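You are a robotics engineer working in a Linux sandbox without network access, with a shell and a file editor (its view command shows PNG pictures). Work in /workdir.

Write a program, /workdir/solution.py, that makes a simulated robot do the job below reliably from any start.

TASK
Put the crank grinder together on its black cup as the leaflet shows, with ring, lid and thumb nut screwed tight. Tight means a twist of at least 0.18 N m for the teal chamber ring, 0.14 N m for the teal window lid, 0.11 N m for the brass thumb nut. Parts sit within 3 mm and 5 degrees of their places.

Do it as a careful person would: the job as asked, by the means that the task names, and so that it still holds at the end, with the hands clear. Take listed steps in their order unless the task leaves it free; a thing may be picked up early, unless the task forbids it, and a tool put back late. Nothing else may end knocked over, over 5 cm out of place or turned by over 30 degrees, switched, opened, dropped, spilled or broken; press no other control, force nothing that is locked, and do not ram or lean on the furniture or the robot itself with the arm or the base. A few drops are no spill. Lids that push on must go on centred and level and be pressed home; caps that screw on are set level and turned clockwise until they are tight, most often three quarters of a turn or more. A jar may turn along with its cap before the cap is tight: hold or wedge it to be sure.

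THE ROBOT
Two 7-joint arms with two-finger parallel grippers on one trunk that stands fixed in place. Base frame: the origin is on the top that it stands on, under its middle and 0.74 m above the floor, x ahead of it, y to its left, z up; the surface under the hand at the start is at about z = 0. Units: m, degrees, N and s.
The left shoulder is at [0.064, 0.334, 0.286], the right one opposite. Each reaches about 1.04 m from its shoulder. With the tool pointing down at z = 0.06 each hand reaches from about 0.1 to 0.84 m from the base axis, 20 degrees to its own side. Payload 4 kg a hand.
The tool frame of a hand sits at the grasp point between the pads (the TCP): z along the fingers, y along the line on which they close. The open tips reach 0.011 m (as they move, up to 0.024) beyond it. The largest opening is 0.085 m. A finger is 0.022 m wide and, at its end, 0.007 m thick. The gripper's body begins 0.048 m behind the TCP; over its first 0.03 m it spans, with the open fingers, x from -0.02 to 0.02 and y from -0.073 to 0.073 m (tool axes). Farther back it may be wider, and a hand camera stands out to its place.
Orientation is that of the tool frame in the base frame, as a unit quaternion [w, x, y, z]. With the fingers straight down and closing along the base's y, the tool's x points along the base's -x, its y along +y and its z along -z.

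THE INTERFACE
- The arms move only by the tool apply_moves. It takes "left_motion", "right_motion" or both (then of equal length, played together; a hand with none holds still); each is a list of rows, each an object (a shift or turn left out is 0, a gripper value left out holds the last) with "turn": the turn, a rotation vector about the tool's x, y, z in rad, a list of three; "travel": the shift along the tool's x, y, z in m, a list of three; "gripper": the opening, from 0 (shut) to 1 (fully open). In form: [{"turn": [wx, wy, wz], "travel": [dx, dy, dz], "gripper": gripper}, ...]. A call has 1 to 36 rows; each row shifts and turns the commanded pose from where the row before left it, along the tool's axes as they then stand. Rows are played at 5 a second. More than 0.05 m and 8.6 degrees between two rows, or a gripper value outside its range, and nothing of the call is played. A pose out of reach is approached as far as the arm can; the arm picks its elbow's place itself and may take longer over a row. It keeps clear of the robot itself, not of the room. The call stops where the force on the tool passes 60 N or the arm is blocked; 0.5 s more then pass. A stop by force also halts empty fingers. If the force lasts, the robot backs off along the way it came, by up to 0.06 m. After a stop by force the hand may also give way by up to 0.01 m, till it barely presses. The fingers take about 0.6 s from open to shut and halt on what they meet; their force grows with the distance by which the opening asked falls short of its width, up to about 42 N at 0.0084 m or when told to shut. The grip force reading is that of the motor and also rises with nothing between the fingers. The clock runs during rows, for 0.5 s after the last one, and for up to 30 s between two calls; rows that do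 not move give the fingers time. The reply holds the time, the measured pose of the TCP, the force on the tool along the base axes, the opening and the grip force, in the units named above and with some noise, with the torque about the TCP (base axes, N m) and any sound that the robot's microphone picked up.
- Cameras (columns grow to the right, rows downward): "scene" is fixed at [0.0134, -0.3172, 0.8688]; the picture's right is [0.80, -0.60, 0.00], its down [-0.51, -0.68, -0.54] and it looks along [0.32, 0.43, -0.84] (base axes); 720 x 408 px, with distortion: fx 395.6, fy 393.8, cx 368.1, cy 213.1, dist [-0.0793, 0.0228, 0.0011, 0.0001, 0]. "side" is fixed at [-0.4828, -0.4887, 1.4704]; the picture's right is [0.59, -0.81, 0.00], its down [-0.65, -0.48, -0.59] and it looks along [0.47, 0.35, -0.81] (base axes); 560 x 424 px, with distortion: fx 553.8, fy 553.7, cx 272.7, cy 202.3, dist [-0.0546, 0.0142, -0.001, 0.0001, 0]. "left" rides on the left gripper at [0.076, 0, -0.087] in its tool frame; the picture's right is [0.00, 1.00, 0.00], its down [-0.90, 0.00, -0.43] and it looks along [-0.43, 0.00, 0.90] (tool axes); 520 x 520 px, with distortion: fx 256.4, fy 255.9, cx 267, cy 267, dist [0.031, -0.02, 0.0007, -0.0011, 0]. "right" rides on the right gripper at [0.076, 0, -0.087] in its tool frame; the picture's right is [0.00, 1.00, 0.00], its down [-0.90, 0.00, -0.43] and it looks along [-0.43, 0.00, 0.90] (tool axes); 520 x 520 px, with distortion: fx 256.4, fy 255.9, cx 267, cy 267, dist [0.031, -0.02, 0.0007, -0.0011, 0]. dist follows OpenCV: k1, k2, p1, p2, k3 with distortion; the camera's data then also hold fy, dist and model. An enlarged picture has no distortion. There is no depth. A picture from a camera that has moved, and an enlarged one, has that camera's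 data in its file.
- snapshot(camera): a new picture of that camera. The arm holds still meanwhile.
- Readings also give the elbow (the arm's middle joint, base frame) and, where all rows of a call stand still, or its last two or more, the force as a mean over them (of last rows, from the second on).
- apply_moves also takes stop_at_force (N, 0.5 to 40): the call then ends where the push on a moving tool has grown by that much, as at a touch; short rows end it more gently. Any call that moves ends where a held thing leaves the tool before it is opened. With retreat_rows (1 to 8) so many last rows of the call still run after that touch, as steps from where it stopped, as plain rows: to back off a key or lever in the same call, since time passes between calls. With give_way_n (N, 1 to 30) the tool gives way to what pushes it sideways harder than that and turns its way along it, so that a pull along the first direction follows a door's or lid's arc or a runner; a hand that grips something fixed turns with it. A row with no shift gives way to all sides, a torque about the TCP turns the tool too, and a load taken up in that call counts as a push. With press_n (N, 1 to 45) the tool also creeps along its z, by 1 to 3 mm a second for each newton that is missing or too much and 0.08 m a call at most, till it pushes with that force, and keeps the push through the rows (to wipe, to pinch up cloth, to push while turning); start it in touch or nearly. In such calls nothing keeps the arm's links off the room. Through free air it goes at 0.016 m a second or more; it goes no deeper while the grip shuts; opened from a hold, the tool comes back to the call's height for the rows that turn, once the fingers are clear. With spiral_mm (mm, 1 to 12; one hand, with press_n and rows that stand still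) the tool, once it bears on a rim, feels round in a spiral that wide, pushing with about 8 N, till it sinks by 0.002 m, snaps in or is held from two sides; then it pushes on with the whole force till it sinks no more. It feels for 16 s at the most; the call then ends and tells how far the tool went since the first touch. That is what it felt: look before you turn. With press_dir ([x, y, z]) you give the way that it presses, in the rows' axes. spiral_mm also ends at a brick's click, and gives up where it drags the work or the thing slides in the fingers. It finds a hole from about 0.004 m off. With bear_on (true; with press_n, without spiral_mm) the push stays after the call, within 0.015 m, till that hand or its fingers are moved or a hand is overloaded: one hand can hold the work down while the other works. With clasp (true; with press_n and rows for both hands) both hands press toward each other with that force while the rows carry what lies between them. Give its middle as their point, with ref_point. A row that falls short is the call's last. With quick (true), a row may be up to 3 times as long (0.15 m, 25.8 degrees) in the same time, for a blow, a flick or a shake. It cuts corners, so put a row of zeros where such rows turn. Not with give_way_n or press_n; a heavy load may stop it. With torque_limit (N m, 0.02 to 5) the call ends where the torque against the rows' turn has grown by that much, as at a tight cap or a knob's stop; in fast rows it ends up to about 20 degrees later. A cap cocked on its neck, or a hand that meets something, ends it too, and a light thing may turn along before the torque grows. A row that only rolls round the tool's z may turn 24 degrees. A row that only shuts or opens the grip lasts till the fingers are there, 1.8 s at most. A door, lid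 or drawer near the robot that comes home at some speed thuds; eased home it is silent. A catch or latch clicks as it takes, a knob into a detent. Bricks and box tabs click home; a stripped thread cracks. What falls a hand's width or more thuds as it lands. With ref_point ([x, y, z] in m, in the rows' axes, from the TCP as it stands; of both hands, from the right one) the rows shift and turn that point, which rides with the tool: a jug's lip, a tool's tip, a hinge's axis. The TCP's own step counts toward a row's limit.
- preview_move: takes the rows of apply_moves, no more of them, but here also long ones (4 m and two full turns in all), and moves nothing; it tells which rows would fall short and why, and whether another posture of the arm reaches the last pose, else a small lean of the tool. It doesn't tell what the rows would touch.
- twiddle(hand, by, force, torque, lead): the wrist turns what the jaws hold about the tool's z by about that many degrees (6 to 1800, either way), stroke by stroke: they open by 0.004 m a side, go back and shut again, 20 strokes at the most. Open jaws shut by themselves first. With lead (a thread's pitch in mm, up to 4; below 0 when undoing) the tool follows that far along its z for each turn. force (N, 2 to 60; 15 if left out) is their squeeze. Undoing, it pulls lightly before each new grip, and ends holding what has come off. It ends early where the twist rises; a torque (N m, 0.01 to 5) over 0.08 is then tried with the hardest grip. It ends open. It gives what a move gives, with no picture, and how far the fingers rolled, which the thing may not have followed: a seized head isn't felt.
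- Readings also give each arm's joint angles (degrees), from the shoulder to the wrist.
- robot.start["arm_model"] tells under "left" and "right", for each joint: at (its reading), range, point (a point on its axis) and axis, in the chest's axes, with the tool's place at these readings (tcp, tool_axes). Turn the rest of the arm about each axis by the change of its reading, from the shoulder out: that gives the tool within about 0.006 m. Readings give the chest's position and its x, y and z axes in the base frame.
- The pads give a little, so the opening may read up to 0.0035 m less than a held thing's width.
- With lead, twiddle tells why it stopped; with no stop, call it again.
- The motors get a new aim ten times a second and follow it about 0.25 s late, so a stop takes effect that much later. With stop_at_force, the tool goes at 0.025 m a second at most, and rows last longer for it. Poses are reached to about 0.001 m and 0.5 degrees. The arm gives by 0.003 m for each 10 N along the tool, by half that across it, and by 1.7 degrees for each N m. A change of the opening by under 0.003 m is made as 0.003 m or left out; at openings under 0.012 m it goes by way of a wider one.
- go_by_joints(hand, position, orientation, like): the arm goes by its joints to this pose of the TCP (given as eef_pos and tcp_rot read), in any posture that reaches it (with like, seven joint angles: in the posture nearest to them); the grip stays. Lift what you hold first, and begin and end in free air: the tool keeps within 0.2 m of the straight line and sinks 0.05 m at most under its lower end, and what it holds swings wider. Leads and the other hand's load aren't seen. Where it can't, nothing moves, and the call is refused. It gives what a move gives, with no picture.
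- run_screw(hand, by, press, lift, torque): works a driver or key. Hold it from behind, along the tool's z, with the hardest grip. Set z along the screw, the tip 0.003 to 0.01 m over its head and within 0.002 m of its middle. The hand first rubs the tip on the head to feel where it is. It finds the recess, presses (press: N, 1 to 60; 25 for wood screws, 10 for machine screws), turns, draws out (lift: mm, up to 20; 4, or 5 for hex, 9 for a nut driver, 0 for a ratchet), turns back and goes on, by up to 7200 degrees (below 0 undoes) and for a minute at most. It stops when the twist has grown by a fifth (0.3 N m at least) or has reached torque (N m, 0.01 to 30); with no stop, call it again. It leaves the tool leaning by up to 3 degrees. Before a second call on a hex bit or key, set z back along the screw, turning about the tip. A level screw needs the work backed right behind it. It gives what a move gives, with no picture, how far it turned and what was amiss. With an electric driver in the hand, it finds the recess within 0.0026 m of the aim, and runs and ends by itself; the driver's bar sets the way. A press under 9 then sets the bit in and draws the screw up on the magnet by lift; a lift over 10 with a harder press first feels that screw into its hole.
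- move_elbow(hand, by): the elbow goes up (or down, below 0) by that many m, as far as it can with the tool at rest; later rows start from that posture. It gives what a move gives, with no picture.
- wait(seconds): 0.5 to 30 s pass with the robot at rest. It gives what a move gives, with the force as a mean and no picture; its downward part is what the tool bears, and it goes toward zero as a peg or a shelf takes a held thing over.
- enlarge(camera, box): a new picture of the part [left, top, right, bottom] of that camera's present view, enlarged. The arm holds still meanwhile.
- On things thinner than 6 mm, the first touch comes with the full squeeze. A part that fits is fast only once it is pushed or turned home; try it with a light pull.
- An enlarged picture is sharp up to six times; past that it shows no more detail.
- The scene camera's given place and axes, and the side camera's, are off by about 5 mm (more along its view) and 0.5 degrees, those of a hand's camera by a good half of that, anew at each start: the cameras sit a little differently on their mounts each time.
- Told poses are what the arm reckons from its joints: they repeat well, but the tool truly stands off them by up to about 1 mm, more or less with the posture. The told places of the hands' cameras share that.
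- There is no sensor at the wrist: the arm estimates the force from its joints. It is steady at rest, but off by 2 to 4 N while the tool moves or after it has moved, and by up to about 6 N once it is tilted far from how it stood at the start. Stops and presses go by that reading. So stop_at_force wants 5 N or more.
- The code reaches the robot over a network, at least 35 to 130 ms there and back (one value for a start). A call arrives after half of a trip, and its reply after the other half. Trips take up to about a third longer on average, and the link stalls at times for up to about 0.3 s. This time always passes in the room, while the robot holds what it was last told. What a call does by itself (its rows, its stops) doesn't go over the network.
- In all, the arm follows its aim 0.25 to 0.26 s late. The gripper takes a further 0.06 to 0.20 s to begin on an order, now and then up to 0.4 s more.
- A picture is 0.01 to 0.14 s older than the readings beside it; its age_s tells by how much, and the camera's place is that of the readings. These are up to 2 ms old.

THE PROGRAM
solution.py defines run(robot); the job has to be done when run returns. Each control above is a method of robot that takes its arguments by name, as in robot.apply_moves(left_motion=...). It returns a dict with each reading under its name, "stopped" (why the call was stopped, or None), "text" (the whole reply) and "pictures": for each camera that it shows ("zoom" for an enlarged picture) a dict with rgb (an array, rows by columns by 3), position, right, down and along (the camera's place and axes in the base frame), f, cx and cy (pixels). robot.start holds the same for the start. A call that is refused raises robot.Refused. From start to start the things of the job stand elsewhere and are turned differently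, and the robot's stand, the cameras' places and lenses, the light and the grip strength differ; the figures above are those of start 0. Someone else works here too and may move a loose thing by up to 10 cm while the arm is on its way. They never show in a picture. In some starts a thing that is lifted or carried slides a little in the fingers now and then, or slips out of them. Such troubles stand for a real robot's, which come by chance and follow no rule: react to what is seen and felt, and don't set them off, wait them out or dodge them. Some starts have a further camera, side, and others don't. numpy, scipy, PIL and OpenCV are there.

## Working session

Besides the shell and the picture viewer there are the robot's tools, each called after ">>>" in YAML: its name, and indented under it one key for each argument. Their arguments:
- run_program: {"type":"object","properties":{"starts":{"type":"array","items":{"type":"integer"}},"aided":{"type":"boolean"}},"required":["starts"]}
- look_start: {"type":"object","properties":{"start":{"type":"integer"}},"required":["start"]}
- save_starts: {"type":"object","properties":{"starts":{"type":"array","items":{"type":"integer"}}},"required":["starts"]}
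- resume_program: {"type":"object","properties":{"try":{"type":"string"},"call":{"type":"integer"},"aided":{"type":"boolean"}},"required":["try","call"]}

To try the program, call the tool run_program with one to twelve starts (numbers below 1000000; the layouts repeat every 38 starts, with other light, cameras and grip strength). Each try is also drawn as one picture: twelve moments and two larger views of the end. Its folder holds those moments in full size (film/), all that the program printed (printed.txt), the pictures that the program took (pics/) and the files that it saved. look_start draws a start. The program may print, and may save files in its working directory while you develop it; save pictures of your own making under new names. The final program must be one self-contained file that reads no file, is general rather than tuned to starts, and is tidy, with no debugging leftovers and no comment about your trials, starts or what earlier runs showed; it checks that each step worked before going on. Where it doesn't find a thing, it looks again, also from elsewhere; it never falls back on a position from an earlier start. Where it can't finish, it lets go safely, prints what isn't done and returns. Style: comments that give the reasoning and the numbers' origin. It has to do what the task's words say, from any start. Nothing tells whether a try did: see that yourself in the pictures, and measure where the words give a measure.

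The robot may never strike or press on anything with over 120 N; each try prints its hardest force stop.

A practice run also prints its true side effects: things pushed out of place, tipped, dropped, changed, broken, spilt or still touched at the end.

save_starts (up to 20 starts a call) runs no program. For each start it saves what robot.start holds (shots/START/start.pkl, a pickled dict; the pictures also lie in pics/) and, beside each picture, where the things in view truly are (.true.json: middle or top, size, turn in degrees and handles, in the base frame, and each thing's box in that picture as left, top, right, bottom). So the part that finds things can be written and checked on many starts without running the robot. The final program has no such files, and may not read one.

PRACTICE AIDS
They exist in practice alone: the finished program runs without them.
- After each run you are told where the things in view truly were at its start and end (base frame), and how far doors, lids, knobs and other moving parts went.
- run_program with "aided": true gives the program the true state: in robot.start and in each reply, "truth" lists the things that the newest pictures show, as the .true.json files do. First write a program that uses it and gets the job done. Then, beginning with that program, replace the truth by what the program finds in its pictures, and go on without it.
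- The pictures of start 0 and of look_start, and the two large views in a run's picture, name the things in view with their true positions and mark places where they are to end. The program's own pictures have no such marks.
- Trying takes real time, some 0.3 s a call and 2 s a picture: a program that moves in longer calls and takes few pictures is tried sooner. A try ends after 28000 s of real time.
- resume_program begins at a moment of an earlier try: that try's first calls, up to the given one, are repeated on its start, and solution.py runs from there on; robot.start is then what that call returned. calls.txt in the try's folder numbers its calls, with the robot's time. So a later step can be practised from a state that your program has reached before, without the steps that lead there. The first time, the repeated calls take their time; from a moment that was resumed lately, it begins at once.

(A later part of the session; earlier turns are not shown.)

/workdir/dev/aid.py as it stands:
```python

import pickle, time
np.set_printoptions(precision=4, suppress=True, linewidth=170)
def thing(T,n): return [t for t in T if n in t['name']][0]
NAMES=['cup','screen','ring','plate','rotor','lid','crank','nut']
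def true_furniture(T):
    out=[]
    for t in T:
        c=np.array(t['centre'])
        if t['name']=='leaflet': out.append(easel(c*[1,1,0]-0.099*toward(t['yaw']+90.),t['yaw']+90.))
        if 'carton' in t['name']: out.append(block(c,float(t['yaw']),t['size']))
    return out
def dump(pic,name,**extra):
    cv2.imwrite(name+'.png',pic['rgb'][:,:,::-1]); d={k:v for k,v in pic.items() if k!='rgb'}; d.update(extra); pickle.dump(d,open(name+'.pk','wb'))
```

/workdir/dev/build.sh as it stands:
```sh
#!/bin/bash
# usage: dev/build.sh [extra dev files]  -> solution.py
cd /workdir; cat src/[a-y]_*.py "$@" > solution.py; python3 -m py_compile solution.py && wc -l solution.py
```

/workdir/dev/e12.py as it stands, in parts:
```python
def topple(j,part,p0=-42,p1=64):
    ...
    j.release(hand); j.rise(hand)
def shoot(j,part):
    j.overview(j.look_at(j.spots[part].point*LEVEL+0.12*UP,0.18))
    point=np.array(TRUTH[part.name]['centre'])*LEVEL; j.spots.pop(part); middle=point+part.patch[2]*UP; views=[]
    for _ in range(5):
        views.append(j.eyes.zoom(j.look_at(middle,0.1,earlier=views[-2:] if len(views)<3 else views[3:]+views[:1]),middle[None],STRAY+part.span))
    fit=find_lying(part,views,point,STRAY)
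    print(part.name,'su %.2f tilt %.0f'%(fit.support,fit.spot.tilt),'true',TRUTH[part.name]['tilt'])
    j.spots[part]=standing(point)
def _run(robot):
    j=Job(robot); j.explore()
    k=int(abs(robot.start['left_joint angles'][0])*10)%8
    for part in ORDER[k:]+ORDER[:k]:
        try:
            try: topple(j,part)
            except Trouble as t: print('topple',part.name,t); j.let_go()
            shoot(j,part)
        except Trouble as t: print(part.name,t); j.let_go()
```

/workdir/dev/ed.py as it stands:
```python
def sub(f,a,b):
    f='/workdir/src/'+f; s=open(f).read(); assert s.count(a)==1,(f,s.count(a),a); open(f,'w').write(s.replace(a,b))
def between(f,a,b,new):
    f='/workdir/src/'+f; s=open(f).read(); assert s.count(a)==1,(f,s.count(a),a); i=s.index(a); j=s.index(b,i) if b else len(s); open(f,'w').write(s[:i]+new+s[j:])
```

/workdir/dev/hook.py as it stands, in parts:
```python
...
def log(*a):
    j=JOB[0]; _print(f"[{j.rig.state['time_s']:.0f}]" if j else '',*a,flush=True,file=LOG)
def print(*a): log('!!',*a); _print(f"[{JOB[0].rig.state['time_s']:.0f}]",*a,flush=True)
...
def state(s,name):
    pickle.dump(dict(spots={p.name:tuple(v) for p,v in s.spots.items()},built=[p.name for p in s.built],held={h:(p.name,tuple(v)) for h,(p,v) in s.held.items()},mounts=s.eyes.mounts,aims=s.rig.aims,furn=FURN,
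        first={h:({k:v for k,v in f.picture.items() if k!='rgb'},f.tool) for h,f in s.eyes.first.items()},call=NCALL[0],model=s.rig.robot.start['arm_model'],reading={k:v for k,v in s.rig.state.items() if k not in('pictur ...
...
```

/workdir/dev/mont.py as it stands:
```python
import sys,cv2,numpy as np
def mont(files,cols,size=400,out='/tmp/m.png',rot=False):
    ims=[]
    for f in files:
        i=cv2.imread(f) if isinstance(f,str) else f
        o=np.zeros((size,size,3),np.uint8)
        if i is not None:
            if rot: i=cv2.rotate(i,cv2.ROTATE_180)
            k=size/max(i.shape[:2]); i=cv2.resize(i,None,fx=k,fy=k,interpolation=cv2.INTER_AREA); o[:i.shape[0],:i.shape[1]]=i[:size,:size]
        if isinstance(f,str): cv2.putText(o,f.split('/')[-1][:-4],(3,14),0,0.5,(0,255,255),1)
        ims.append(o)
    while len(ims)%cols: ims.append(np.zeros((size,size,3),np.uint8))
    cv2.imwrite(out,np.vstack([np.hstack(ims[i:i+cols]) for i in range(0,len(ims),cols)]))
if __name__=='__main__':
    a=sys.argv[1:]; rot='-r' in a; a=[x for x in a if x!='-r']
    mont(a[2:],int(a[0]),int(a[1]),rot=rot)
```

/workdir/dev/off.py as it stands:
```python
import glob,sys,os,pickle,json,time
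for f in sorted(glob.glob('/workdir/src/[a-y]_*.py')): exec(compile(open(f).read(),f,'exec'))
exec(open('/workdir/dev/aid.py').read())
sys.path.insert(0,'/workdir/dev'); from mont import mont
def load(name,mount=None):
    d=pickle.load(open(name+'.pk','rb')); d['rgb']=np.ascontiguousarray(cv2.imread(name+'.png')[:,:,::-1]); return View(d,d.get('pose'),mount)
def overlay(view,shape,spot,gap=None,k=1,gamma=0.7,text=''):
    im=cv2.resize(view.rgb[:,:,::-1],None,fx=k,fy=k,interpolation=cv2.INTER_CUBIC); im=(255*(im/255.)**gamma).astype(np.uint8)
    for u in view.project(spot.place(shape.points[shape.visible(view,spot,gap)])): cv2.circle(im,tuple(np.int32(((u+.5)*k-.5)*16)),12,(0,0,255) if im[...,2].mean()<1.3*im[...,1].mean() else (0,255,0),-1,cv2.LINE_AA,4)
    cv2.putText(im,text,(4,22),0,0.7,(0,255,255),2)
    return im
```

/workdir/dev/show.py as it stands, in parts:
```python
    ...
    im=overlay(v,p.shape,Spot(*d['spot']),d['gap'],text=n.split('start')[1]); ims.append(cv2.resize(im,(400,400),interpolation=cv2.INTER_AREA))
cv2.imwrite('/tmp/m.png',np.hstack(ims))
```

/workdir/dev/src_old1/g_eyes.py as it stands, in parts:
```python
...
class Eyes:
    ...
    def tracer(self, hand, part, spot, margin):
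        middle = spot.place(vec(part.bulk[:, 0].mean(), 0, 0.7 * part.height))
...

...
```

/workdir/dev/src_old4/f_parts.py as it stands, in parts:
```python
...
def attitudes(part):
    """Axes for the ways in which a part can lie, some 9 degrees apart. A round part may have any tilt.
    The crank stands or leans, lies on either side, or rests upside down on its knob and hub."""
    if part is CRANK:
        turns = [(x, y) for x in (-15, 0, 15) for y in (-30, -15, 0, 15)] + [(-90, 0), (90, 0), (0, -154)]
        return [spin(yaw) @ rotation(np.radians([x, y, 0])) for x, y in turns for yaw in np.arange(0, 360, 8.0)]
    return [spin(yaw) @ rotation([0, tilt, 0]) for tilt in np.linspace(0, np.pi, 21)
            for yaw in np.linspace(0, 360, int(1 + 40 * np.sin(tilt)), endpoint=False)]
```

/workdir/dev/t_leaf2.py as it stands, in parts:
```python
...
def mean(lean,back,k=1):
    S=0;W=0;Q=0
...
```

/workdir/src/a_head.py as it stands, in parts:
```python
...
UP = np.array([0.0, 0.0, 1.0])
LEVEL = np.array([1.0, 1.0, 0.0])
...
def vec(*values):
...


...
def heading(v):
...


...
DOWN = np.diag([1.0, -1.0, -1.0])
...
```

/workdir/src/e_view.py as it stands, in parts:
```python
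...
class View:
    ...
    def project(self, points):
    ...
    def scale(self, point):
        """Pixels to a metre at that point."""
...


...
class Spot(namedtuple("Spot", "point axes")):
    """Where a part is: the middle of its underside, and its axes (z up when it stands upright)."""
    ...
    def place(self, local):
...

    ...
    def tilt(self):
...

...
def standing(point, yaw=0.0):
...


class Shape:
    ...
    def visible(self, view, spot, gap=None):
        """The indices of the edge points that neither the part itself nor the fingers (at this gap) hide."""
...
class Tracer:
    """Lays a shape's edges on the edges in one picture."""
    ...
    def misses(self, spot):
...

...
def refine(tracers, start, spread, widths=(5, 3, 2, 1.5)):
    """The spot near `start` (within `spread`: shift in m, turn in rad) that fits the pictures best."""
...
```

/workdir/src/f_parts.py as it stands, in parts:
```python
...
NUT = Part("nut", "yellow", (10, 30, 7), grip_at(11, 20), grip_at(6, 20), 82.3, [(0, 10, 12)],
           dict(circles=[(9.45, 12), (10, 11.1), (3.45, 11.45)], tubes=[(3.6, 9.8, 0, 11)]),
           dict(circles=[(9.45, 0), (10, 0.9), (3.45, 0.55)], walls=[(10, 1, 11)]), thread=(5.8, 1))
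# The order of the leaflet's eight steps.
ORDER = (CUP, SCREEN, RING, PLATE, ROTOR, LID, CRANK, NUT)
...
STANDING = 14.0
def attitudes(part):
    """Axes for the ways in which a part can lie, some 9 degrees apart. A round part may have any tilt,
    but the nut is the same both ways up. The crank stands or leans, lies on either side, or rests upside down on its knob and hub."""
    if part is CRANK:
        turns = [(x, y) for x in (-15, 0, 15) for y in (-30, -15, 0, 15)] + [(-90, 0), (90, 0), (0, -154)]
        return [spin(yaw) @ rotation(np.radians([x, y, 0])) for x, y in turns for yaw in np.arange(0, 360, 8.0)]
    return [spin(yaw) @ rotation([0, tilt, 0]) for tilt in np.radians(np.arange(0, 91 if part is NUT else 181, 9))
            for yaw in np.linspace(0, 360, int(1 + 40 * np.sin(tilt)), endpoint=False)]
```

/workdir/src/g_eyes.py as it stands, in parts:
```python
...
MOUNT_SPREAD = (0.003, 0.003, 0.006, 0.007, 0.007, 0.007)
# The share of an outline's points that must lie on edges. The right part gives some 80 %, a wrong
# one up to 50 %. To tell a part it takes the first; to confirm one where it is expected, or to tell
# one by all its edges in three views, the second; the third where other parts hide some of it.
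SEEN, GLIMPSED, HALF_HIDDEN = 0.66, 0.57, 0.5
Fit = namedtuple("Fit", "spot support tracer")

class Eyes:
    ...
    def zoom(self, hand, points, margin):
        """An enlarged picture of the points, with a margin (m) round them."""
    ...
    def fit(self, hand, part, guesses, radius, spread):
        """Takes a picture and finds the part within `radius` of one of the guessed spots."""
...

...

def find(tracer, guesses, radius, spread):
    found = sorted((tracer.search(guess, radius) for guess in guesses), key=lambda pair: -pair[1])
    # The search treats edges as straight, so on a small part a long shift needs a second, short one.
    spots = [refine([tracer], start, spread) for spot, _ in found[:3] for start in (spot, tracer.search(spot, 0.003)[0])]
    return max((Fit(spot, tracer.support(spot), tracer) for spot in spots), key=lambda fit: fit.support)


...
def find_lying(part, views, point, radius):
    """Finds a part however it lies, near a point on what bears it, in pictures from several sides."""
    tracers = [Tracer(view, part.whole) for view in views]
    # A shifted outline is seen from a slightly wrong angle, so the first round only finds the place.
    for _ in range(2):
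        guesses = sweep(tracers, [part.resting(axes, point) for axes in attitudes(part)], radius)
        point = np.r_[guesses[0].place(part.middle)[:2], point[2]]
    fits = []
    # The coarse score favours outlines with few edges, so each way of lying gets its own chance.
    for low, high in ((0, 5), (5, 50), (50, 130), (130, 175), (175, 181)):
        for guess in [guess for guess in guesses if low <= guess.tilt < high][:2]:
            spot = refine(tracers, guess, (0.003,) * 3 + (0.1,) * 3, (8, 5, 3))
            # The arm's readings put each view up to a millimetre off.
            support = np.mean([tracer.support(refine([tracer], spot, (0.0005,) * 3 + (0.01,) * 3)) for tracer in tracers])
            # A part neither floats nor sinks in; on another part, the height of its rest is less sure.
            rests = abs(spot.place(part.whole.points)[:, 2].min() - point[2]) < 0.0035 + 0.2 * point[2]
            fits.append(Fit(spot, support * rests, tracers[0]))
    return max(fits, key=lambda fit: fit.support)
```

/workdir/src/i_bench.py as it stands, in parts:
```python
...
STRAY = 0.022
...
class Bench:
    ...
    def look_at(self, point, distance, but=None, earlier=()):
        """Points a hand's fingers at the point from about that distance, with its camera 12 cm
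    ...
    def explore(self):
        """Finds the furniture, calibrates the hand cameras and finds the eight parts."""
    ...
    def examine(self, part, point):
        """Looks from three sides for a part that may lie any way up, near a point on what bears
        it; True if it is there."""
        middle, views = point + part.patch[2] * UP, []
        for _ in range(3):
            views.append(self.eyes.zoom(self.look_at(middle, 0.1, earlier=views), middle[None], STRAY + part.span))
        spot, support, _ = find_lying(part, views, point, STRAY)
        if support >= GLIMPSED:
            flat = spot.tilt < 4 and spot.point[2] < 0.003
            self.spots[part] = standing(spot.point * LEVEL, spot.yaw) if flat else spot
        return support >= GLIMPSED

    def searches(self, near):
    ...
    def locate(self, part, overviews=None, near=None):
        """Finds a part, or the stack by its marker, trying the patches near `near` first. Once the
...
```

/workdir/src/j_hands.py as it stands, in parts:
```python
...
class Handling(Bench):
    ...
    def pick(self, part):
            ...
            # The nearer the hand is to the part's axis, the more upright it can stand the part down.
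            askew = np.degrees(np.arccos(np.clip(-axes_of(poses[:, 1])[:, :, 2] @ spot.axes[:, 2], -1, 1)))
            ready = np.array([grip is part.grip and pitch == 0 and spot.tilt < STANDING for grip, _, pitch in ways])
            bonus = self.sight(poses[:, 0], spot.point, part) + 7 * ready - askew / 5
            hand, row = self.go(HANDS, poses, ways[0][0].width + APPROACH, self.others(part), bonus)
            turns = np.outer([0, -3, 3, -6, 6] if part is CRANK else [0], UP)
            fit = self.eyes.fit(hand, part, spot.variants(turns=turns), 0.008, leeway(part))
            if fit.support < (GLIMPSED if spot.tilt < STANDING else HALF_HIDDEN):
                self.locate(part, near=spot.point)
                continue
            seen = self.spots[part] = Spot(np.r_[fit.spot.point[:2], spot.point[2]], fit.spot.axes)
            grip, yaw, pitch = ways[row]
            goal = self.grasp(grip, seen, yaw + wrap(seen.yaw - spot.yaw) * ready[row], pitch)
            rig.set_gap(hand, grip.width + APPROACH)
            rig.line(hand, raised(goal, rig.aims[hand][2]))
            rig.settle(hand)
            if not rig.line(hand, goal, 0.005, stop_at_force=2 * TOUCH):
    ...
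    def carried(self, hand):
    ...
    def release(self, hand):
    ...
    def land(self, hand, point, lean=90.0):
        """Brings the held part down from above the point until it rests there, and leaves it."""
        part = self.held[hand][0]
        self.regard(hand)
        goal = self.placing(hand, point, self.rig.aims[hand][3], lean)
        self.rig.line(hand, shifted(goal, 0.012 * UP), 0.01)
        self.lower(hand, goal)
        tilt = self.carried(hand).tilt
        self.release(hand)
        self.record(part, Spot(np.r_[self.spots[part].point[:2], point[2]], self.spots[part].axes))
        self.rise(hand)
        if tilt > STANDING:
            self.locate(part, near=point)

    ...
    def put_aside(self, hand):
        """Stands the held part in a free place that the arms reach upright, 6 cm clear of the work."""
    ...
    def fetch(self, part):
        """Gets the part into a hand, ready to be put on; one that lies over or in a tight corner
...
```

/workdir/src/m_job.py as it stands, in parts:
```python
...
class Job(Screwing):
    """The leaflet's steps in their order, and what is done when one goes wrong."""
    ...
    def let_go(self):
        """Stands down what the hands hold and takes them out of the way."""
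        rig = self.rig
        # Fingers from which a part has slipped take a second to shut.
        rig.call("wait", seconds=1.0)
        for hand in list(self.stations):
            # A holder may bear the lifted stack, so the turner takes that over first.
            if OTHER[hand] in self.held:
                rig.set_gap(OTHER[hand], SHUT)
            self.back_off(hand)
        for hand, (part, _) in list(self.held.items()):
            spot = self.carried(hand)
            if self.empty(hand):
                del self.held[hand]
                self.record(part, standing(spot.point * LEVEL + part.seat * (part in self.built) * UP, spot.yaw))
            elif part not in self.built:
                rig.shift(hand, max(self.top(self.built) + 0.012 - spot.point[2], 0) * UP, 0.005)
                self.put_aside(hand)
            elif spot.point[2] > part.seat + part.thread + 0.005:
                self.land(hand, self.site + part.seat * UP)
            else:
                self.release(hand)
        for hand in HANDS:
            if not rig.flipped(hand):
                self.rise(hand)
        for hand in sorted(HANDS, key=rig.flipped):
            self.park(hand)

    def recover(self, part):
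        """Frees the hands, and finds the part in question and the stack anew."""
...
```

```bash
cd /workdir && python3 - <<'EOF'
import sys; sys.path.insert(0,'dev')
from ed import *
sub('f_parts.py','(10, 11.1), (3.45, 11.45)]','(10, 11.1), (3.7, 12), (3.45, 11.6)]')
sub('f_parts.py','(10, 0.9), (3.45, 0.55)]','(10, 0.9), (4.2, 0), (3.4, 0.8)]')
sub('f_parts.py','''A round part may have any tilt,
    but the nut is the same both ways up. The crank stands or leans, lies on either side, or rests upside down on its knob and hub."""''','''A round part may have any tilt.
    The crank stands or leans, lies on either side, or rests upside down on its knob and hub."""''')
sub('f_parts.py','for tilt in np.radians(np.arange(0, 91 if part is NUT else 181, 9))\n','for tilt in np.linspace(0, np.pi, 21)\n')
between('g_eyes.py','''    fits = []
    # The coarse score favours''',None,'''
    def judge(guess):
        spot = refine(tracers, guess, (0.003,) * 3 + (0.1,) * 3, (8, 5, 3))
        # The arm's readings put each view up to a millimetre off.
        support = np.mean([tracer.support(refine([tracer], spot, (0.0005,) * 3 + (0.01,) * 3)) for tracer in tracers])
        # A part neither floats nor sinks in; on another part, the height of its rest is less sure.
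        rests = abs(spot.place(part.whole.points)[:, 2].min() - point[2]) < 0.0035 + 0.2 * point[2]
        return Fit(spot, support * rests, tracers[0])

    # The coarse score favours outlines with few edges, so each way of lying gets its own chance.
    bands = ((0, 5), (5, 50), (50, 130), (130, 175), (175, 181))
    best = surest(judge(guess) for low, high in bands for guess in [guess for guess in guesses if low <= guess.tilt < high][:2])
    if part is NUT:
        # Its faces differ only in the bore's countersink, which is wider underneath.
        return surest(judge(spot) for spot in (best.spot, Spot(best.spot.place(NUT.height * UP), best.spot.axes @ DOWN)))
    return best
''')
sub('g_eyes.py','''def find(tracer, guesses, radius, spread):''','''def surest(fits):
    return max(fits, key=lambda fit: fit.support)


def find(tracer, guesses, radius, spread):''')
sub('g_eyes.py','return max((Fit(spot, tracer.support(spot), tracer) for spot in spots), key=lambda fit: fit.support)','return surest(Fit(spot, tracer.support(spot), tracer) for spot in spots)')
EOF
cat > dev/t_nut.py <<'EOF'
exec(open('/workdir/dev/off.py').read())
_s=surest; L=[]
def surest(f): f=list(f); L.append(f); return _s(f)
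for f in sorted(glob.glob(sys.argv[1]+'/x*_nut_0.pk')):
    V=[]
    for g in sorted(glob.glob(f[:-4]+'?.pk')):
        d=pickle.load(open(g,'rb')); v=load(g[:-3]); v.origin,v.axes=d['origin'],d['axes']; V.append(v)
    t=d['truth']['nut']
    for ks in ((0,1,2),(2,3,4))[:1+(len(V)>3)]:
        r=find_lying(NUT,[V[k] for k in ks],d['point'],STRAY)
        print(f.split('runs/')[1][:-5],'true',t['tilt'],t['yaw'],'|',*[f'{x.support:.2f} t{x.spot.tilt:.0f} h{heading(x.spot.axes[:,2]):.0f}' for x in L[-1]])
EOF
python3 dev/t_nut.py '/workdir/runs/03[67]*'; python3 - <<'EOF'
import pickle,glob
print(pickle.load(open(glob.glob('/workdir/runs/037_start16/x120_nut_0.pk')[0],'rb'))['truth']['nut'])
EOF
```

```text
036_start13/x035_nut true 0 33.0 | 0.81 t1 h54 0.68 t179 h-101
036_start13/x035_nut true 0 33.0 | 0.78 t0 h27 0.67 t179 h-127
036_start4/x060_nut true 0 146.0 | 0.81 t1 h76 0.66 t179 h-79
036_start4/x060_nut true 0 146.0 | 0.79 t0 h29 0.65 t180 h-171
036_start54/x045_nut true 0 -101.0 | 0.80 t1 h45 0.66 t179 h-113
036_start54/x045_nut true 0 -101.0 | 0.82 t1 h80 0.69 t179 h-122
037_start16/x120_nut true 90 -30.0 | 0.61 t90 h60 0.53 t89 h-120
037_start16/x127_nut true 180 -74.0 | 0.83 t179 h-56 0.64 t0 h-167
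037_start65/x086_nut true 0 -173.0 | 0.81 t0 h116 0.67 t180 h-94
{'name': 'brass thumb nut', 'centre': [0.097, -0.104, 0.01], 'size': [0.02, 0.02, 0.012], 'yaw': -30.0, 'tilt': 90, 'foot_top_z': [-0.002, 0.022]}
```

```bash
cd /workdir && cat > /tmp/t.py <<'EOF'
exec(open('/workdir/dev/off.py').read())
V=[]
for g in sorted(glob.glob('/workdir/runs/037_start16/x120_nut_?.pk')):
    d=pickle.load(open(g,'rb')); v=load(g[:-3]); v.origin,v.axes=d['origin'],d['axes']; V.append(v)
r=find_lying(NUT,V,d['point'],STRAY); ims=[]
for v in V:
    t=Tracer(v,NUT.whole); s=refine([t],r.spot,(0.0005,)*3+(0.01,)*3); su=t.support(s); good=np.abs(t.misses(s))<1.3
    c=v.project(s.place(vec(0,0,.006))); R=v.scale(s.point)*.015; k=200/R
    im=cv2.warpAffine(v.rgb[:,:,::-1].copy(),np.array([[1/k,0,c[0]-R],[0,1/k,c[1]-R]]),(400,400),flags=cv2.INTER_CUBIC|cv2.WARP_INVERSE_MAP)
    for i in t.shape.visible(v,s):
        u=(v.project(s.place(t.shape.points[i]))-c+R)*k; cv2.circle(im,tuple(np.int32(u)),2,(255,0,0) if i in t.index[good] else (0,0,255),-1)
    cv2.putText(im,f'{su:.2f} {v.scale(s.point)/1000:.1f}px/mm',(4,20),0,.6,(0,0,255),2); ims.append(im)
cv2.imwrite('/tmp/m.png',np.hstack(ims))
EOF
python3 /tmp/t.py
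```

```text
(no output)
```

View /tmp/m.png

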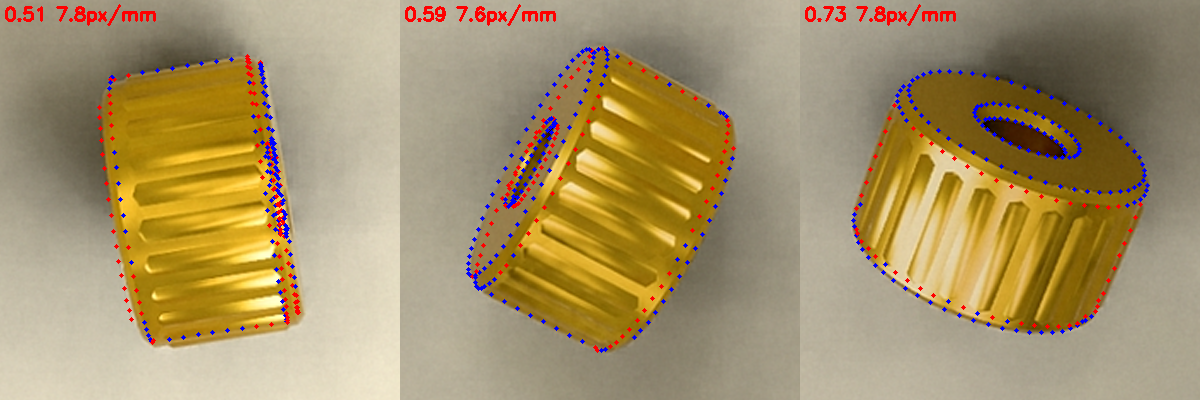

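```bash
cd /workdir && python3 - <<'EOF'
import sys; sys.path.insert(0,'dev')
from ed import *
sub('f_parts.py','walls=[(10, 1, 11)]','walls=[(10.2, 1.5, 10.5)]')
between('g_eyes.py','''# The share of an outline's points''','''Fit = namedtuple''','''# The share of an outline's points that must lie on edges. The right part gives some 80 %, a wrong
# one up to 50 %, the bare table 25 %. To tell a part it takes the first; to confirm one where it is
# expected, or to tell one in three views, the second; the third where some edges are hidden or faint.
SEEN, GLIMPSED, FAINT = 0.66, 0.57, 0.48
''')
sub('i_bench.py','HALF_HIDDEN','FAINT')
sub('j_hands.py','HALF_HIDDEN','FAINT')
sub('i_bench.py','''        if support >= GLIMPSED:
            flat = spot.tilt < 4 and spot.point[2] < 0.003
            self.spots[part] = standing(spot.point * LEVEL, spot.yaw) if flat else spot
        return support >= GLIMPSED
''','''        # Seen from its side, the nut's chamfers are brass on brass.
        if support < (FAINT if part is NUT and 45 < spot.tilt < 135 else GLIMPSED):
            return False
        flat = spot.tilt < 4 and spot.point[2] < 0.003
        self.spots[part] = standing(spot.point * LEVEL, spot.yaw) if flat else spot
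        return True
''')
EOF
python3 dev/t_nut.py '/workdir/runs/037_start16'; grep -B4 -A6 x112_crank runs/037_start16/log.txt | cut -c1-150
```

```text
037_start16/x120_nut true 90 -30.0 | 0.64 t90 h60 0.58 t89 h-120
037_start16/x127_nut true 180 -74.0 | 0.83 t179 h-29 0.65 t1 h-142
[1130] # examine ['crank', [0.329, -0.029, 0.0]]
[1132]   go left [ 0.328 -0.029  0.12  -0.344  0.343 -0.116] q [ 24  40 -46 100  35  55 -84]
[1138]   go left [  0.329  -0.03    0.12  180.     -0.115  -0.   ] q [ 12  63 -83 100  64  79  72]
[1147]   go left [  0.35    0.008   0.11   60.116 -21.814  12.33 ] q [   0   42  -46  110    7   35 -102]
[1147]  lying x112_crank su 0.43 at [325.8 -32.3  19.5] tilt 4 cpu 25 true crank(0.316, -0.012, 0.015)y119t0z0.0
[1147] # examine ['crank', [0.305, 0.006, 0.0]]
[1175]   go left [ 0.306  0.006  0.12   0.     0.115 -0.   ] q [ 22  35 -45 109  33  50 -84]
[1181]   go left [  0.306   0.006   0.12  179.885  -0.114   0.229] q [  8  61 -85 108  64  77  68]
[1185]   go left [   0.284   -0.031    0.111 -119.986   21.881  -12.71 ] q [ 40  56 -59  92  56  89   7]
[1185]  lying x113_crank su 0.92 at [305.7   6.7  19.8] tilt 0 cpu 26 true crank(0.316, -0.012, 0.015)y119t0z0.0
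[1185] # pick ['crank']
```

```bash
cd /workdir && python3 - <<'EOF'
import sys; sys.path.insert(0,'dev')
from ed import *
sub('j_hands.py','''        tilt = self.carried(hand).tilt
        self.release(hand)''','''        spot = self.carried(hand)
        self.release(hand)''')
sub('j_hands.py','''        if tilt > STANDING:
            self.locate(part, near=point)''','''        if spot.tilt > STANDING:
            self.locate(part, near=spot.place(part.middle))''')
s=open('src/j_hands.py').read(); s=s.replace('self.locate(part, near=spot.point)','self.locate(part, near=spot.place(part.middle))'); open('src/j_hands.py','w').write(s)
s=open('dev/e12.py').read()
s=s[:s.index('def shoot')]+'''def _run(robot):
    j=Job(robot); j.explore()
    k=int(abs(robot.start['left_joint angles'][0])*10)%8
    for part in ORDER[k:]+ORDER[:k]:
        try: topple(j,part,*((-42,64) if part is not NUT else (-42,55)))
        except Trouble as t: log('topple',part.name,t)
        t0=j.rig.state['time_s']; msg=''; tilts=[]
        for attempt in range(4):
            try:
                j.recover(part); tilts.append(TRUTH[part.name]['tilt'])
                j.put_aside(j.fetch(part)); j.eyes.zoom(j.look_at(j.spots[part].point,0.1),j.spots[part].point[None],.04); msg+=f" OK true {TRUTH[part.name]['tilt']}"; break
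            except Trouble as t: msg+=f' <{t}>'
        print(part.name,tilts,msg,round(j.rig.state['time_s']-t0))
'''
open('dev/e13.py','w').write(s)
EOF
dev/build.sh dev/aid.py dev/hook.py dev/e13.py
```

```text
2155 solution.py
```

>>> run_program:
  starts: [4,9,18,45,51,59]
  aided: true

```text
start 4: the program ran to its end; ended at 3871 s after 2120 calls; force stops 0; side effects: gr cup is still touched; picture: runs/038_start4/film.png
truly, at the start (base frame, m): black catch cup middle [0.415, -0.105, 0.011], turned -65.0 degrees; gold sifting screen middle [0.531, 0.26, 0.006], turned -34.0 degrees; red toothed plate middle [0.439, -0.29, 0.008], turned -92.0 degrees; purple rotor middle [0.214, 0.134, 0.021], turned 147.0 degrees; grinder crank middle [0.42, 0.067, 0.015], turned 21.0 degrees; teal chamber ring middle [0.42, -0.008, 0.017], turned -93.0 degrees; teal window lid middle [0.436, 0.239, 0.011], turned -13.0 degrees; brass thumb nut middle [0.376, 0.167, 0.006], turned -44.0 degrees; stock carton middle [0.4, -0.47, 0.045], turned -87.0 degrees; leaflet middle [0.699, 0.03, 0.133], turned -90.0 degrees
truly, at the end (base frame, m): black catch cup middle [0.403, -0.097, 0.076], turned -42.0 degrees; gold sifting screen middle [0.3, -0.06, 0.006], turned 15.0 degrees; red toothed plate middle [0.26, 0.041, 0.008], turned 78.0 degrees; purple rotor middle [0.219, 0.141, 0.021], turned 157.0 degrees; grinder crank middle [0.361, 0.02, 0.015], turned -180.0 degrees; teal chamber ring middle [0.179, -0.018, 0.017], turned 120.0 degrees; teal window lid middle [0.22, -0.141, 0.011], turned -68.0 degrees; brass thumb nut middle [0.339, 0.12, 0.006], turned -6.0 degrees; leaflet middle [0.699, 0.03, 0.133], turned -90.0 degrees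; stock carton middle [0.4, -0.47, 0.045], turned -87.0 degrees
[376] screen [0]  OK true 0 112
[1871] ring [180, 72, 180, 180]  <the ring can't be taken upright> <the ring can't be taken upright> <the ring can't be taken upright> <the ring can't be taken upright> 1443
[2021] plate [0]  OK true 0 77
[2185] rotor [122]  OK true 0 120
[3388] lid [180, 180, 178, 180]  <the lid can't be taken upright> <the lid can't be taken upright> <the lid can't be taken upright> OK true 0 1157
[3567] crank [90]  OK true 0 129
[3742] nut [90]  OK true 0 128
[3871] cup [180]  <the part is out of the picture> <the part is out of the picture> <the part is out of the picture> <the part is out of the picture> 76
[3871] END calls 2119 real 3957 cpu 678

start 9: the program ran to its end; ended at 2741 s after 1493 calls; force stops 0; side effects: none; picture: runs/038_start9/film.png
truly, at the start (base frame, m): black catch cup middle [0.205, -0.011, 0.011], turned -178.0 degrees; gold sifting screen middle [0.447, 0.262, 0.006], turned 148.0 degrees; red toothed plate middle [0.305, -0.019, 0.008], turned -153.0 degrees; purple rotor middle [0.352, 0.357, 0.021], turned 35.0 degrees; grinder crank middle [0.324, -0.146, 0.015], turned -154.0 degrees; teal chamber ring middle [0.237, 0.103, 0.017], turned -45.0 degrees; teal window lid middle [0.403, 0.088, 0.011], turned -129.0 degrees; brass thumb nut middle [0.421, 0.157, 0.006], turned 13.0 degrees; leaflet middle [0.672, 0.027, 0.133], turned -86.0 degrees; stock carton middle [0.4, -0.47, 0.045], turned -87.0 degrees; stock carton middle [0.4, 0.53, 0.045], turned -93.0 degrees
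truly, at the end (base frame, m): black catch cup middle [0.34, 0.141, 0.011], turned 163.0 degrees; gold sifting screen middle [0.44, 0.08, 0.006], turned -157.0 degrees; red toothed plate middle [0.221, -0.04, 0.008], turned -85.0 degrees; purple rotor middle [0.42, -0.02, 0.021], turned -96.0 degrees; grinder crank middle [0.243, -0.13, 0.015], turned -150.0 degrees; teal chamber ring middle [0.22, 0.08, 0.017], turned 176.0 degrees; teal window lid middle [0.33, 0.034, 0.011], turned 106.0 degrees; brass thumb nut middle [0.361, -0.121, 0.006], turned 155.0 degrees; stock carton middle [0.4, -0.47, 0.045], turned -87.0 degrees; leaflet middle [0.672, 0.027, 0.133], turned -86.0 degrees
[330] rotor [122]  OK true 0 122
[1738] lid [180, 180, 180, 180]  <the lid can't be taken upright> <the lid can't be taken upright> <the lid can't be taken upright> <the lid can't be taken upright> 1359
[1908] crank [90]  OK true 0 117
[2105] nut [90]  OK true 0 142
[2305] cup [180]  OK true 0 142
[2544] screen [180]  OK true 0 186
[2650] ring [0]  OK true 0 66
[2741] plate [0]  OK true 0 66
[2741] END calls 1493 real 2768 cpu 378

start 18: the program ran to its end; ended at 1125 s after 646 calls; force stops 0; side effects: gr cup is still touched; picture: runs/038_start18/film.png
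truly, at the start (base frame, m): black catch cup middle [0.361, 0.056, 0.011], turned 123.0 degrees; gold sifting screen middle [0.423, 0.249, 0.006], turned 6.0 degrees; red toothed plate middle [0.356, -0.057, 0.008], turned 116.0 degrees; purple rotor middle [0.482, -0.055, 0.021], turned -34.0 degrees; grinder crank middle [0.287, -0.244, 0.015], turned 150.0 degrees; teal chamber ring middle [0.382, -0.228, 0.017], turned 65.0 degrees; teal window lid middle [0.453, 0.342, 0.011], turned 124.0 degrees; brass thumb nut middle [0.46, 0.154, 0.006], turned 47.0 degrees; leaflet middle [0.661, 0.118, 0.133], turned -86.0 degrees; stock carton middle [0.4, 0.53, 0.045], turned -93.0 degrees; stock carton middle [0.4, -0.47, 0.045], turned -87.0 degrees
truly, at the end (base frame, m): black catch cup middle [0.391, -0.475, 0.382], turned 177.0 degrees; gold sifting screen middle [0.261, -0.128, 0.006], turned -103.0 degrees; red toothed plate middle [0.32, -0.04, 0.008], turned -58.0 degrees; purple rotor middle [0.22, -0.02, 0.021], turned -110.0 degrees; grinder crank middle [0.22, 0.081, 0.015], turned 179.0 degrees; teal chamber ring middle [0.334, 0.073, 0.028], turned -30.0 degrees; teal window lid middle [0.42, 0.0, 0.011], turned 51.0 degrees; brass thumb nut middle [0.421, -0.121, 0.006], turned 93.0 degrees; leaflet middle [0.661, 0.118, 0.133], turned -86.0 degrees; stock carton middle [0.4, -0.47, 0.045], turned -87.0 degrees; stock carton middle [0.4, 0.53, 0.045], turned -93.0 degrees
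[62] Calibrating on the cup failed: this is not the cup.
[272] plate [0]  OK true 0 65
[357] rotor [0]  OK true 0 72
[451] lid [0]  OK true 0 76
[746] crank [154, 0]  <the part has slipped out of the fingers> OK true 0 249
[858] nut [0]  OK true 0 67
[996] cup [180]  <the part is out of the picture> <the part is out of the picture> <the part is out of the picture> <the part is out of the picture> 77
[1065] screen []  <the part is out of the picture> <the part is out of the picture> <the part is out of the picture> <the part is out of the picture> 10
[1125] ring []  <the part is out of the picture> <the part is out of the picture> <the part is out of the picture> <the part is out of the picture> 10
[1125] END calls 646 real 1269 cpu 153

start 45: the program ran to its end; ended at 1600 s after 923 calls; force stops 0; side effects: none; picture: runs/038_start45/film.png
truly, at the start (base frame, m): black catch cup middle [0.42, -0.229, 0.011], turned -165.0 degrees; gold sifting screen middle [0.256, 0.058, 0.006], turned -50.0 degrees; red toothed plate middle [0.46, 0.06, 0.008], turned -63.0 degrees; purple rotor middle [0.528, 0.148, 0.021], turned 175.0 degrees; grinder crank middle [0.517, -0.161, 0.015], turned 13.0 degrees; teal chamber ring middle [0.182, -0.33, 0.017], turned 131.0 degrees; teal window lid middle [0.214, 0.208, 0.011], turned 29.0 degrees; brass thumb nut middle [0.407, -0.102, 0.006], turned -110.0 degrees; leaflet middle [0.713, -0.11, 0.133], turned -91.0 degrees; stock carton middle [0.4, -0.57, 0.045], turned -87.0 degrees; stock carton middle [0.4, 0.43, 0.045], turned -93.0 degrees
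truly, at the end (base frame, m): black catch cup middle [0.36, 0.161, 0.011], turned 97.0 degrees; gold sifting screen middle [0.319, -0.02, 0.006], turned -133.0 degrees; red toothed plate middle [0.4, 0.061, 0.008], turned 57.0 degrees; purple rotor middle [0.22, -0.08, 0.021], turned 56.0 degrees; grinder crank middle [0.162, 0.03, 0.015], turned -150.0 degrees; teal chamber ring middle [0.28, 0.08, 0.017], turned -90.0 degrees; teal window lid middle [0.32, -0.14, 0.011], turned 72.0 degrees; brass thumb nut middle [0.419, -0.06, 0.006], turned -178.0 degrees; stock carton middle [0.4, 0.43, 0.045], turned -93.0 degrees; leaflet middle [0.713, -0.11, 0.133], turned -91.0 degrees
[325] screen [106]  OK true 0 119
[490] ring [90]  OK true 0 104
[619] plate [0]  OK true 0 85
[786] rotor [122]  OK true 0 119
[1112] lid [180]  OK true 0 274
[1232] crank [0]  OK true 0 94
[1387] nut [90]  OK true 0 104
[1600] cup [180]  OK true 0 142
[1600] END calls 923 real 1659 cpu 185

start 51: the program ran to its end; ended at 2002 s after 1151 calls; force stops 0; side effects: none; picture: runs/038_start51/film.png
truly, at the start (base frame, m): black catch cup middle [0.165, 0.259, 0.011], turned -101.0 degrees; gold sifting screen middle [-0.097, 0.251, 0.006], turned -25.0 degrees; red toothed plate middle [0.186, -0.191, 0.008], turned 23.0 degrees; purple rotor middle [0.317, 0.124, 0.021], turned 19.0 degrees; grinder crank middle [0.201, 0.068, 0.015], turned 110.0 degrees; teal chamber ring middle [0.314, -0.006, 0.017], turned 20.0 degrees; teal window lid middle [0.056, 0.126, 0.011], turned 105.0 degrees; brass thumb nut middle [0.453, 0.061, 0.006], turned -107.0 degrees; leaflet middle [0.394, 0.331, 0.133], turned -45.0 degrees; stock carton middle [0.509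, -0.226, 0.045], turned -42.0 degrees
truly, at the end (base frame, m): black catch cup middle [0.419, 0.039, 0.011], turned -61.0 degrees; gold sifting screen middle [0.179, 0.18, 0.006], turned 65.0 degrees; red toothed plate middle [0.278, -0.08, 0.008], turned -112.0 degrees; purple rotor middle [0.399, -0.06, 0.021], turned -21.0 degrees; grinder crank middle [0.189, 0.058, 0.015], turned 120.0 degrees; teal chamber ring middle [0.319, 0.02, 0.017], turned -18.0 degrees; teal window lid middle [0.279, 0.12, 0.011], turned 61.0 degrees; brass thumb nut middle [0.178, -0.12, 0.006], turned 172.0 degrees; leaflet middle [0.394, 0.331, 0.133], turned -45.0 degrees
[66] Calibrating on the lid failed: this is not the lid.
[73] Calibrating on the ring failed: this is not the ring.
[1120] ring [180, 178, 180, 90]  <the part has slipped out of the fingers> <the ring can't be taken upright> <the part has slipped out of the fingers> OK true 0 888
[1243] plate [0]  OK true 0 66
[1482] rotor [122]  OK true 0 171
[1602] lid [0]  OK true 0 71
[1707] crank [0]  OK true 0 84
[1790] nut [0]  OK true 0 61
[1896] cup [0]  OK true 0 61
[2002] screen [0]  OK true 0 74
[2002] END calls 1151 real 2167 cpu 305

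start 59: the program ran to its end; ended at 2219 s after 1317 calls; force stops 0; side effects: gr cup is still touched; picture: runs/038_start59/film.png
truly, at the start (base frame, m): black catch cup middle [0.324, 0.22, 0.011], turned 176.0 degrees; gold sifting screen middle [0.158, 0.341, 0.006], turned 119.0 degrees; red toothed plate middle [0.263, -0.122, 0.008], turned 145.0 degrees; purple rotor middle [0.208, 0.21, 0.021], turned -80.0 degrees; grinder crank middle [0.316, 0.014, 0.015], turned 62.0 degrees; teal chamber ring middle [0.376, -0.237, 0.017], turned -8.0 degrees; teal window lid middle [0.346, 0.113, 0.011], turned -104.0 degrees; brass thumb nut middle [0.253, 0.139, 0.006], turned 78.0 degrees; leaflet middle [0.529, -0.016, 0.133], turned -91.0 degrees; stock carton middle [0.25, 0.48, 0.045], turned -93.0 degrees
truly, at the end (base frame, m): 
[64] Calibrating on the ring failed: this is not the ring.
[280] plate [0]  OK true 0 66
[384] rotor [0]  OK true 0 72
[1693] lid [180, 180, 180, 180]  <the lid can't be taken upright> <the lid can't be taken upright> <the lid can't be taken upright> <the lid can't be taken upright> 1264
[1802] crank [0]  OK true 0 81
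[1989] nut [0]  OK true 0 111
[2115] cup [0]  <the part is out of the picture> <the part is out of the picture> <the part is out of the picture> <the part is out of the picture> 68
[2182] screen []  <the part is out of the picture> <the part is out of the picture> <the part is out of the picture> <the part is out of the picture> 10
[2219] ring []  <the part is out of the picture> <the part is out of the picture> <the part is out of the picture> <the part is out of the picture> 10
[2219] END calls 1317 real 2450 cpu 322
```

```bash
cd /workdir && grep -E "lying|# put_aside|lowered|fit|  go " runs/038_start9/log.txt | awk -F'[][]' '$2>400 && $2<640' | grep -v "  go .*0.3 \| 0.1[01]" | sed -E 's/ cpu [0-9]+ true//; s/true-err \[[^]]*\]//; s/F \[.*//' | cut -c1-130 | head -34; echo; awk -F'[][]' '$2>900 && $2<1000' runs/038_start18/log.txt | cut -c1-130 | grep -v stopped | head -24
```

```text
[416]  lying x043_lid su 0.77 at [ 255.6 -112.3    9.3] tilt 180 lid(0.257, -0.112, 0.011)y-169t180z0.0
[429]  fit v044_lid l su 0.72 at [ 254.9 -112.4   23.9] tilt 179.8  t180
[437] # put_aside ['left']
[437]  fit v045_lid l su 0.77 at [ 253.5 -111.2   68.6] tilt 176.5  t180
[442]   go left [  0.374   0.089   0.086  30.17  -24.163  41.141] q [-17  72 -62  88  18  72 -72]
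[442]  fit v046_lid l su 0.75 at [372.2  88.1  75.5] tilt 83.0  t78
[447]   lowered [-0.4 -0.5  0.4] tilt 83 
[454]   go left [ 0.359  0.079  0.301  0.     0.    -0.   ] q [ -9  29 -76  92  29  81 -70]
[466]  lying x048_lid su 0.77 at [326.6  40.1   9.5] tilt 180 lid(0.327, 0.041, 0.011)y-135t180z0.0
[477]   go left [   0.322    0.032    0.075 -118.03    36.935  -19.635] q [ 41  66 -56  92  63 100   0]
[477]  fit v049_lid l su 0.63 at [326.4  39.8  22.2] tilt 179.5  t180
[485] # put_aside ['left']
[485]  fit v050_lid l su 0.71 at [326.5  39.8  70.7] tilt 178.9  t180
[492]  fit v051_lid l su 0.79 at [340.1  93.3  72.9] tilt 72.4  t72
[497]   lowered [ 0.2 -0.2 -0.6] tilt 72 
[517]  lying x053_lid su 0.75 at [344.1  41.    9.5] tilt 180 lid(0.345, 0.041, 0.011)y-99t180z0.0
[532]  fit v054_lid l su 0.56 at [343.9  40.4  22.2] tilt 179.6  t180
[540] # put_aside ['left']
[540]  fit v055_lid l su 0.79 at [343.2  39.9  71.1] tilt 179.9  t180
[547]   go left [  0.339   0.096   0.082 -89.903 -66.166  -0.227] q [-46  75 -50 135 110 -15  -1]
[547]  fit v056_lid l su 0.79 at [339.   92.8  71.7] tilt 72.5  t72
[552]   lowered [ 0.1 -0.  -0.5] tilt 73 
[575]  lying x058_lid su 0.77 at [344.3  31.2   9.3] tilt 180 lid(0.345, 0.031, 0.011)y-58t180z0.0
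[601]   go left [   0.338    0.024    0.075 -129.395   32.398  -26.566] q [71 48 -2 98 40 66 30]
[601]  fit v059_lid l su 0.63 at [344.4  30.3  22.2] tilt 179.6  t180
[609] # put_aside ['left']
[609]  fit v060_lid l su 0.75 at [343.5  30.2  70.7] tilt 179.8  t180
[617]   go left [  0.339   0.096   0.082 -89.807 -65.987   0.232] q [-51  82 -59 134 -17   6 126]
[617]  fit v061_lid l su 0.79 at [338.8  93.   72.5] tilt 72.1  t72
[622]   lowered [ 0.5 -0.1 -0.9] tilt 72 

[902]   go left [   0.334    0.072    0.074 -120.221   36.364  -21.153] q [ 45  54 -37 101  55  83   8]
[907]   gap left 54.7 N 34.7 True
[914]   lower from [ 0.5 -0.7  7.5] miss [ 0.5 -0.7 -0.5]
[916]   lowered [-0.8  0.1 -1.1] tilt 106 F [-0.3, 1.9, 0.1]
[919] ## recover ['cup'] call 517
[919] # let_go []
[936] # locate ['cup']
[940]   go left [ 0.332  0.07   0.299 -0.115  0.114 -0.115] q [ 16  13 -34  96   8  74 -52]
[940] # examine ['cup', [0.363, 0.11, 0.0]]
[946]   go left [   0.362    0.11     0.11  -159.964    0.206    0.153] q [ -5  42 -62 115  47  54  78]
[951]   go left [ 0.363  0.11   0.111  0.    -0.115 -0.229] q [ 22  27 -19 116  14  39 -49]
[955]   go left [ 0.363  0.111  0.11  99.904  0.074  0.088] q [  42   25    8  117   -6   39 -130]
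[955]  lying x085_cup su 0.84 at [362.9 109.5  10.1] tilt 180 cpu 8 true cup(0.363, 0.11, 0.011)y15t180z0.0
[955] # pick ['cup']
[980]   go right [  0.373   0.106   0.079 153.924  23.798  48.459] q [ 10  79 -58  62   8  78 108]
[980]  fit v086_cup r su 0.88 at [363.3 109.3  21.2] tilt 179.8 true-err [ 0.3 -0.7 21.2] t180
[987]   gap right 55.6 N 34.7 True
[988] # put_aside ['right']
[988] ## recover ['cup'] call 553
[988] # let_go []
[991] # put_aside ['right']
[991] ## recover ['cup'] call 556
[991] # let_go []
[993] # put_aside ['right']
```

```bash
cd /workdir && ls runs/038_start18/pics | tail -42 | grep png | tr '\n' ' '; ls runs/038_start18/state_55*; sed -n '550,556p' runs/038_start18/calls.txt | cut -c1-120; f=$(ls runs/038_start18/pics/*zoom.png | tail -1); cat ${f%.png}.json | cut -c1-400; python3 dev/mont.py 2 400 $f $(ls runs/038_start59/pics/*zoom.png | tail -1)
```

```text
586_zoom.png 589_zoom.png 597_zoom.png 604_zoom.png 607_zoom.png 610_zoom.png 613_zoom.png 618_zoom.png 624_zoom.png 627_zoom.png 648_zoom.png 651_zoom.png 654_zoom.png 657_zoom.png 660_zoom.png 666_zoom.png 669_zoom.png 690_zoom.png 693_zoom.png 696_zoom.png 699_zoom.png runs/038_start18/state_553_recover_cup.pk
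runs/038_start18/state_556_recover_cup.pk
runs/038_start18/state_559_recover_cup.pk
550 984.8 s apply_moves
551 986.7 s apply_moves
552 988.1 s apply_moves
553 988.2 s enlarge
554 989.9 s wait
555 990.7 s apply_moves
556 990.8 s enlarge
{"position": [0.4259, -0.5718, 0.4599], "right": [-0.9397, -0.342, 0.0005], "down": [-0.2588, 0.712, 0.6528], "along": [-0.2236, 0.6133, -0.7576], "f": 772.9, "cx": 258.1, "cy": 58.2, "age_s": 0.05}
```

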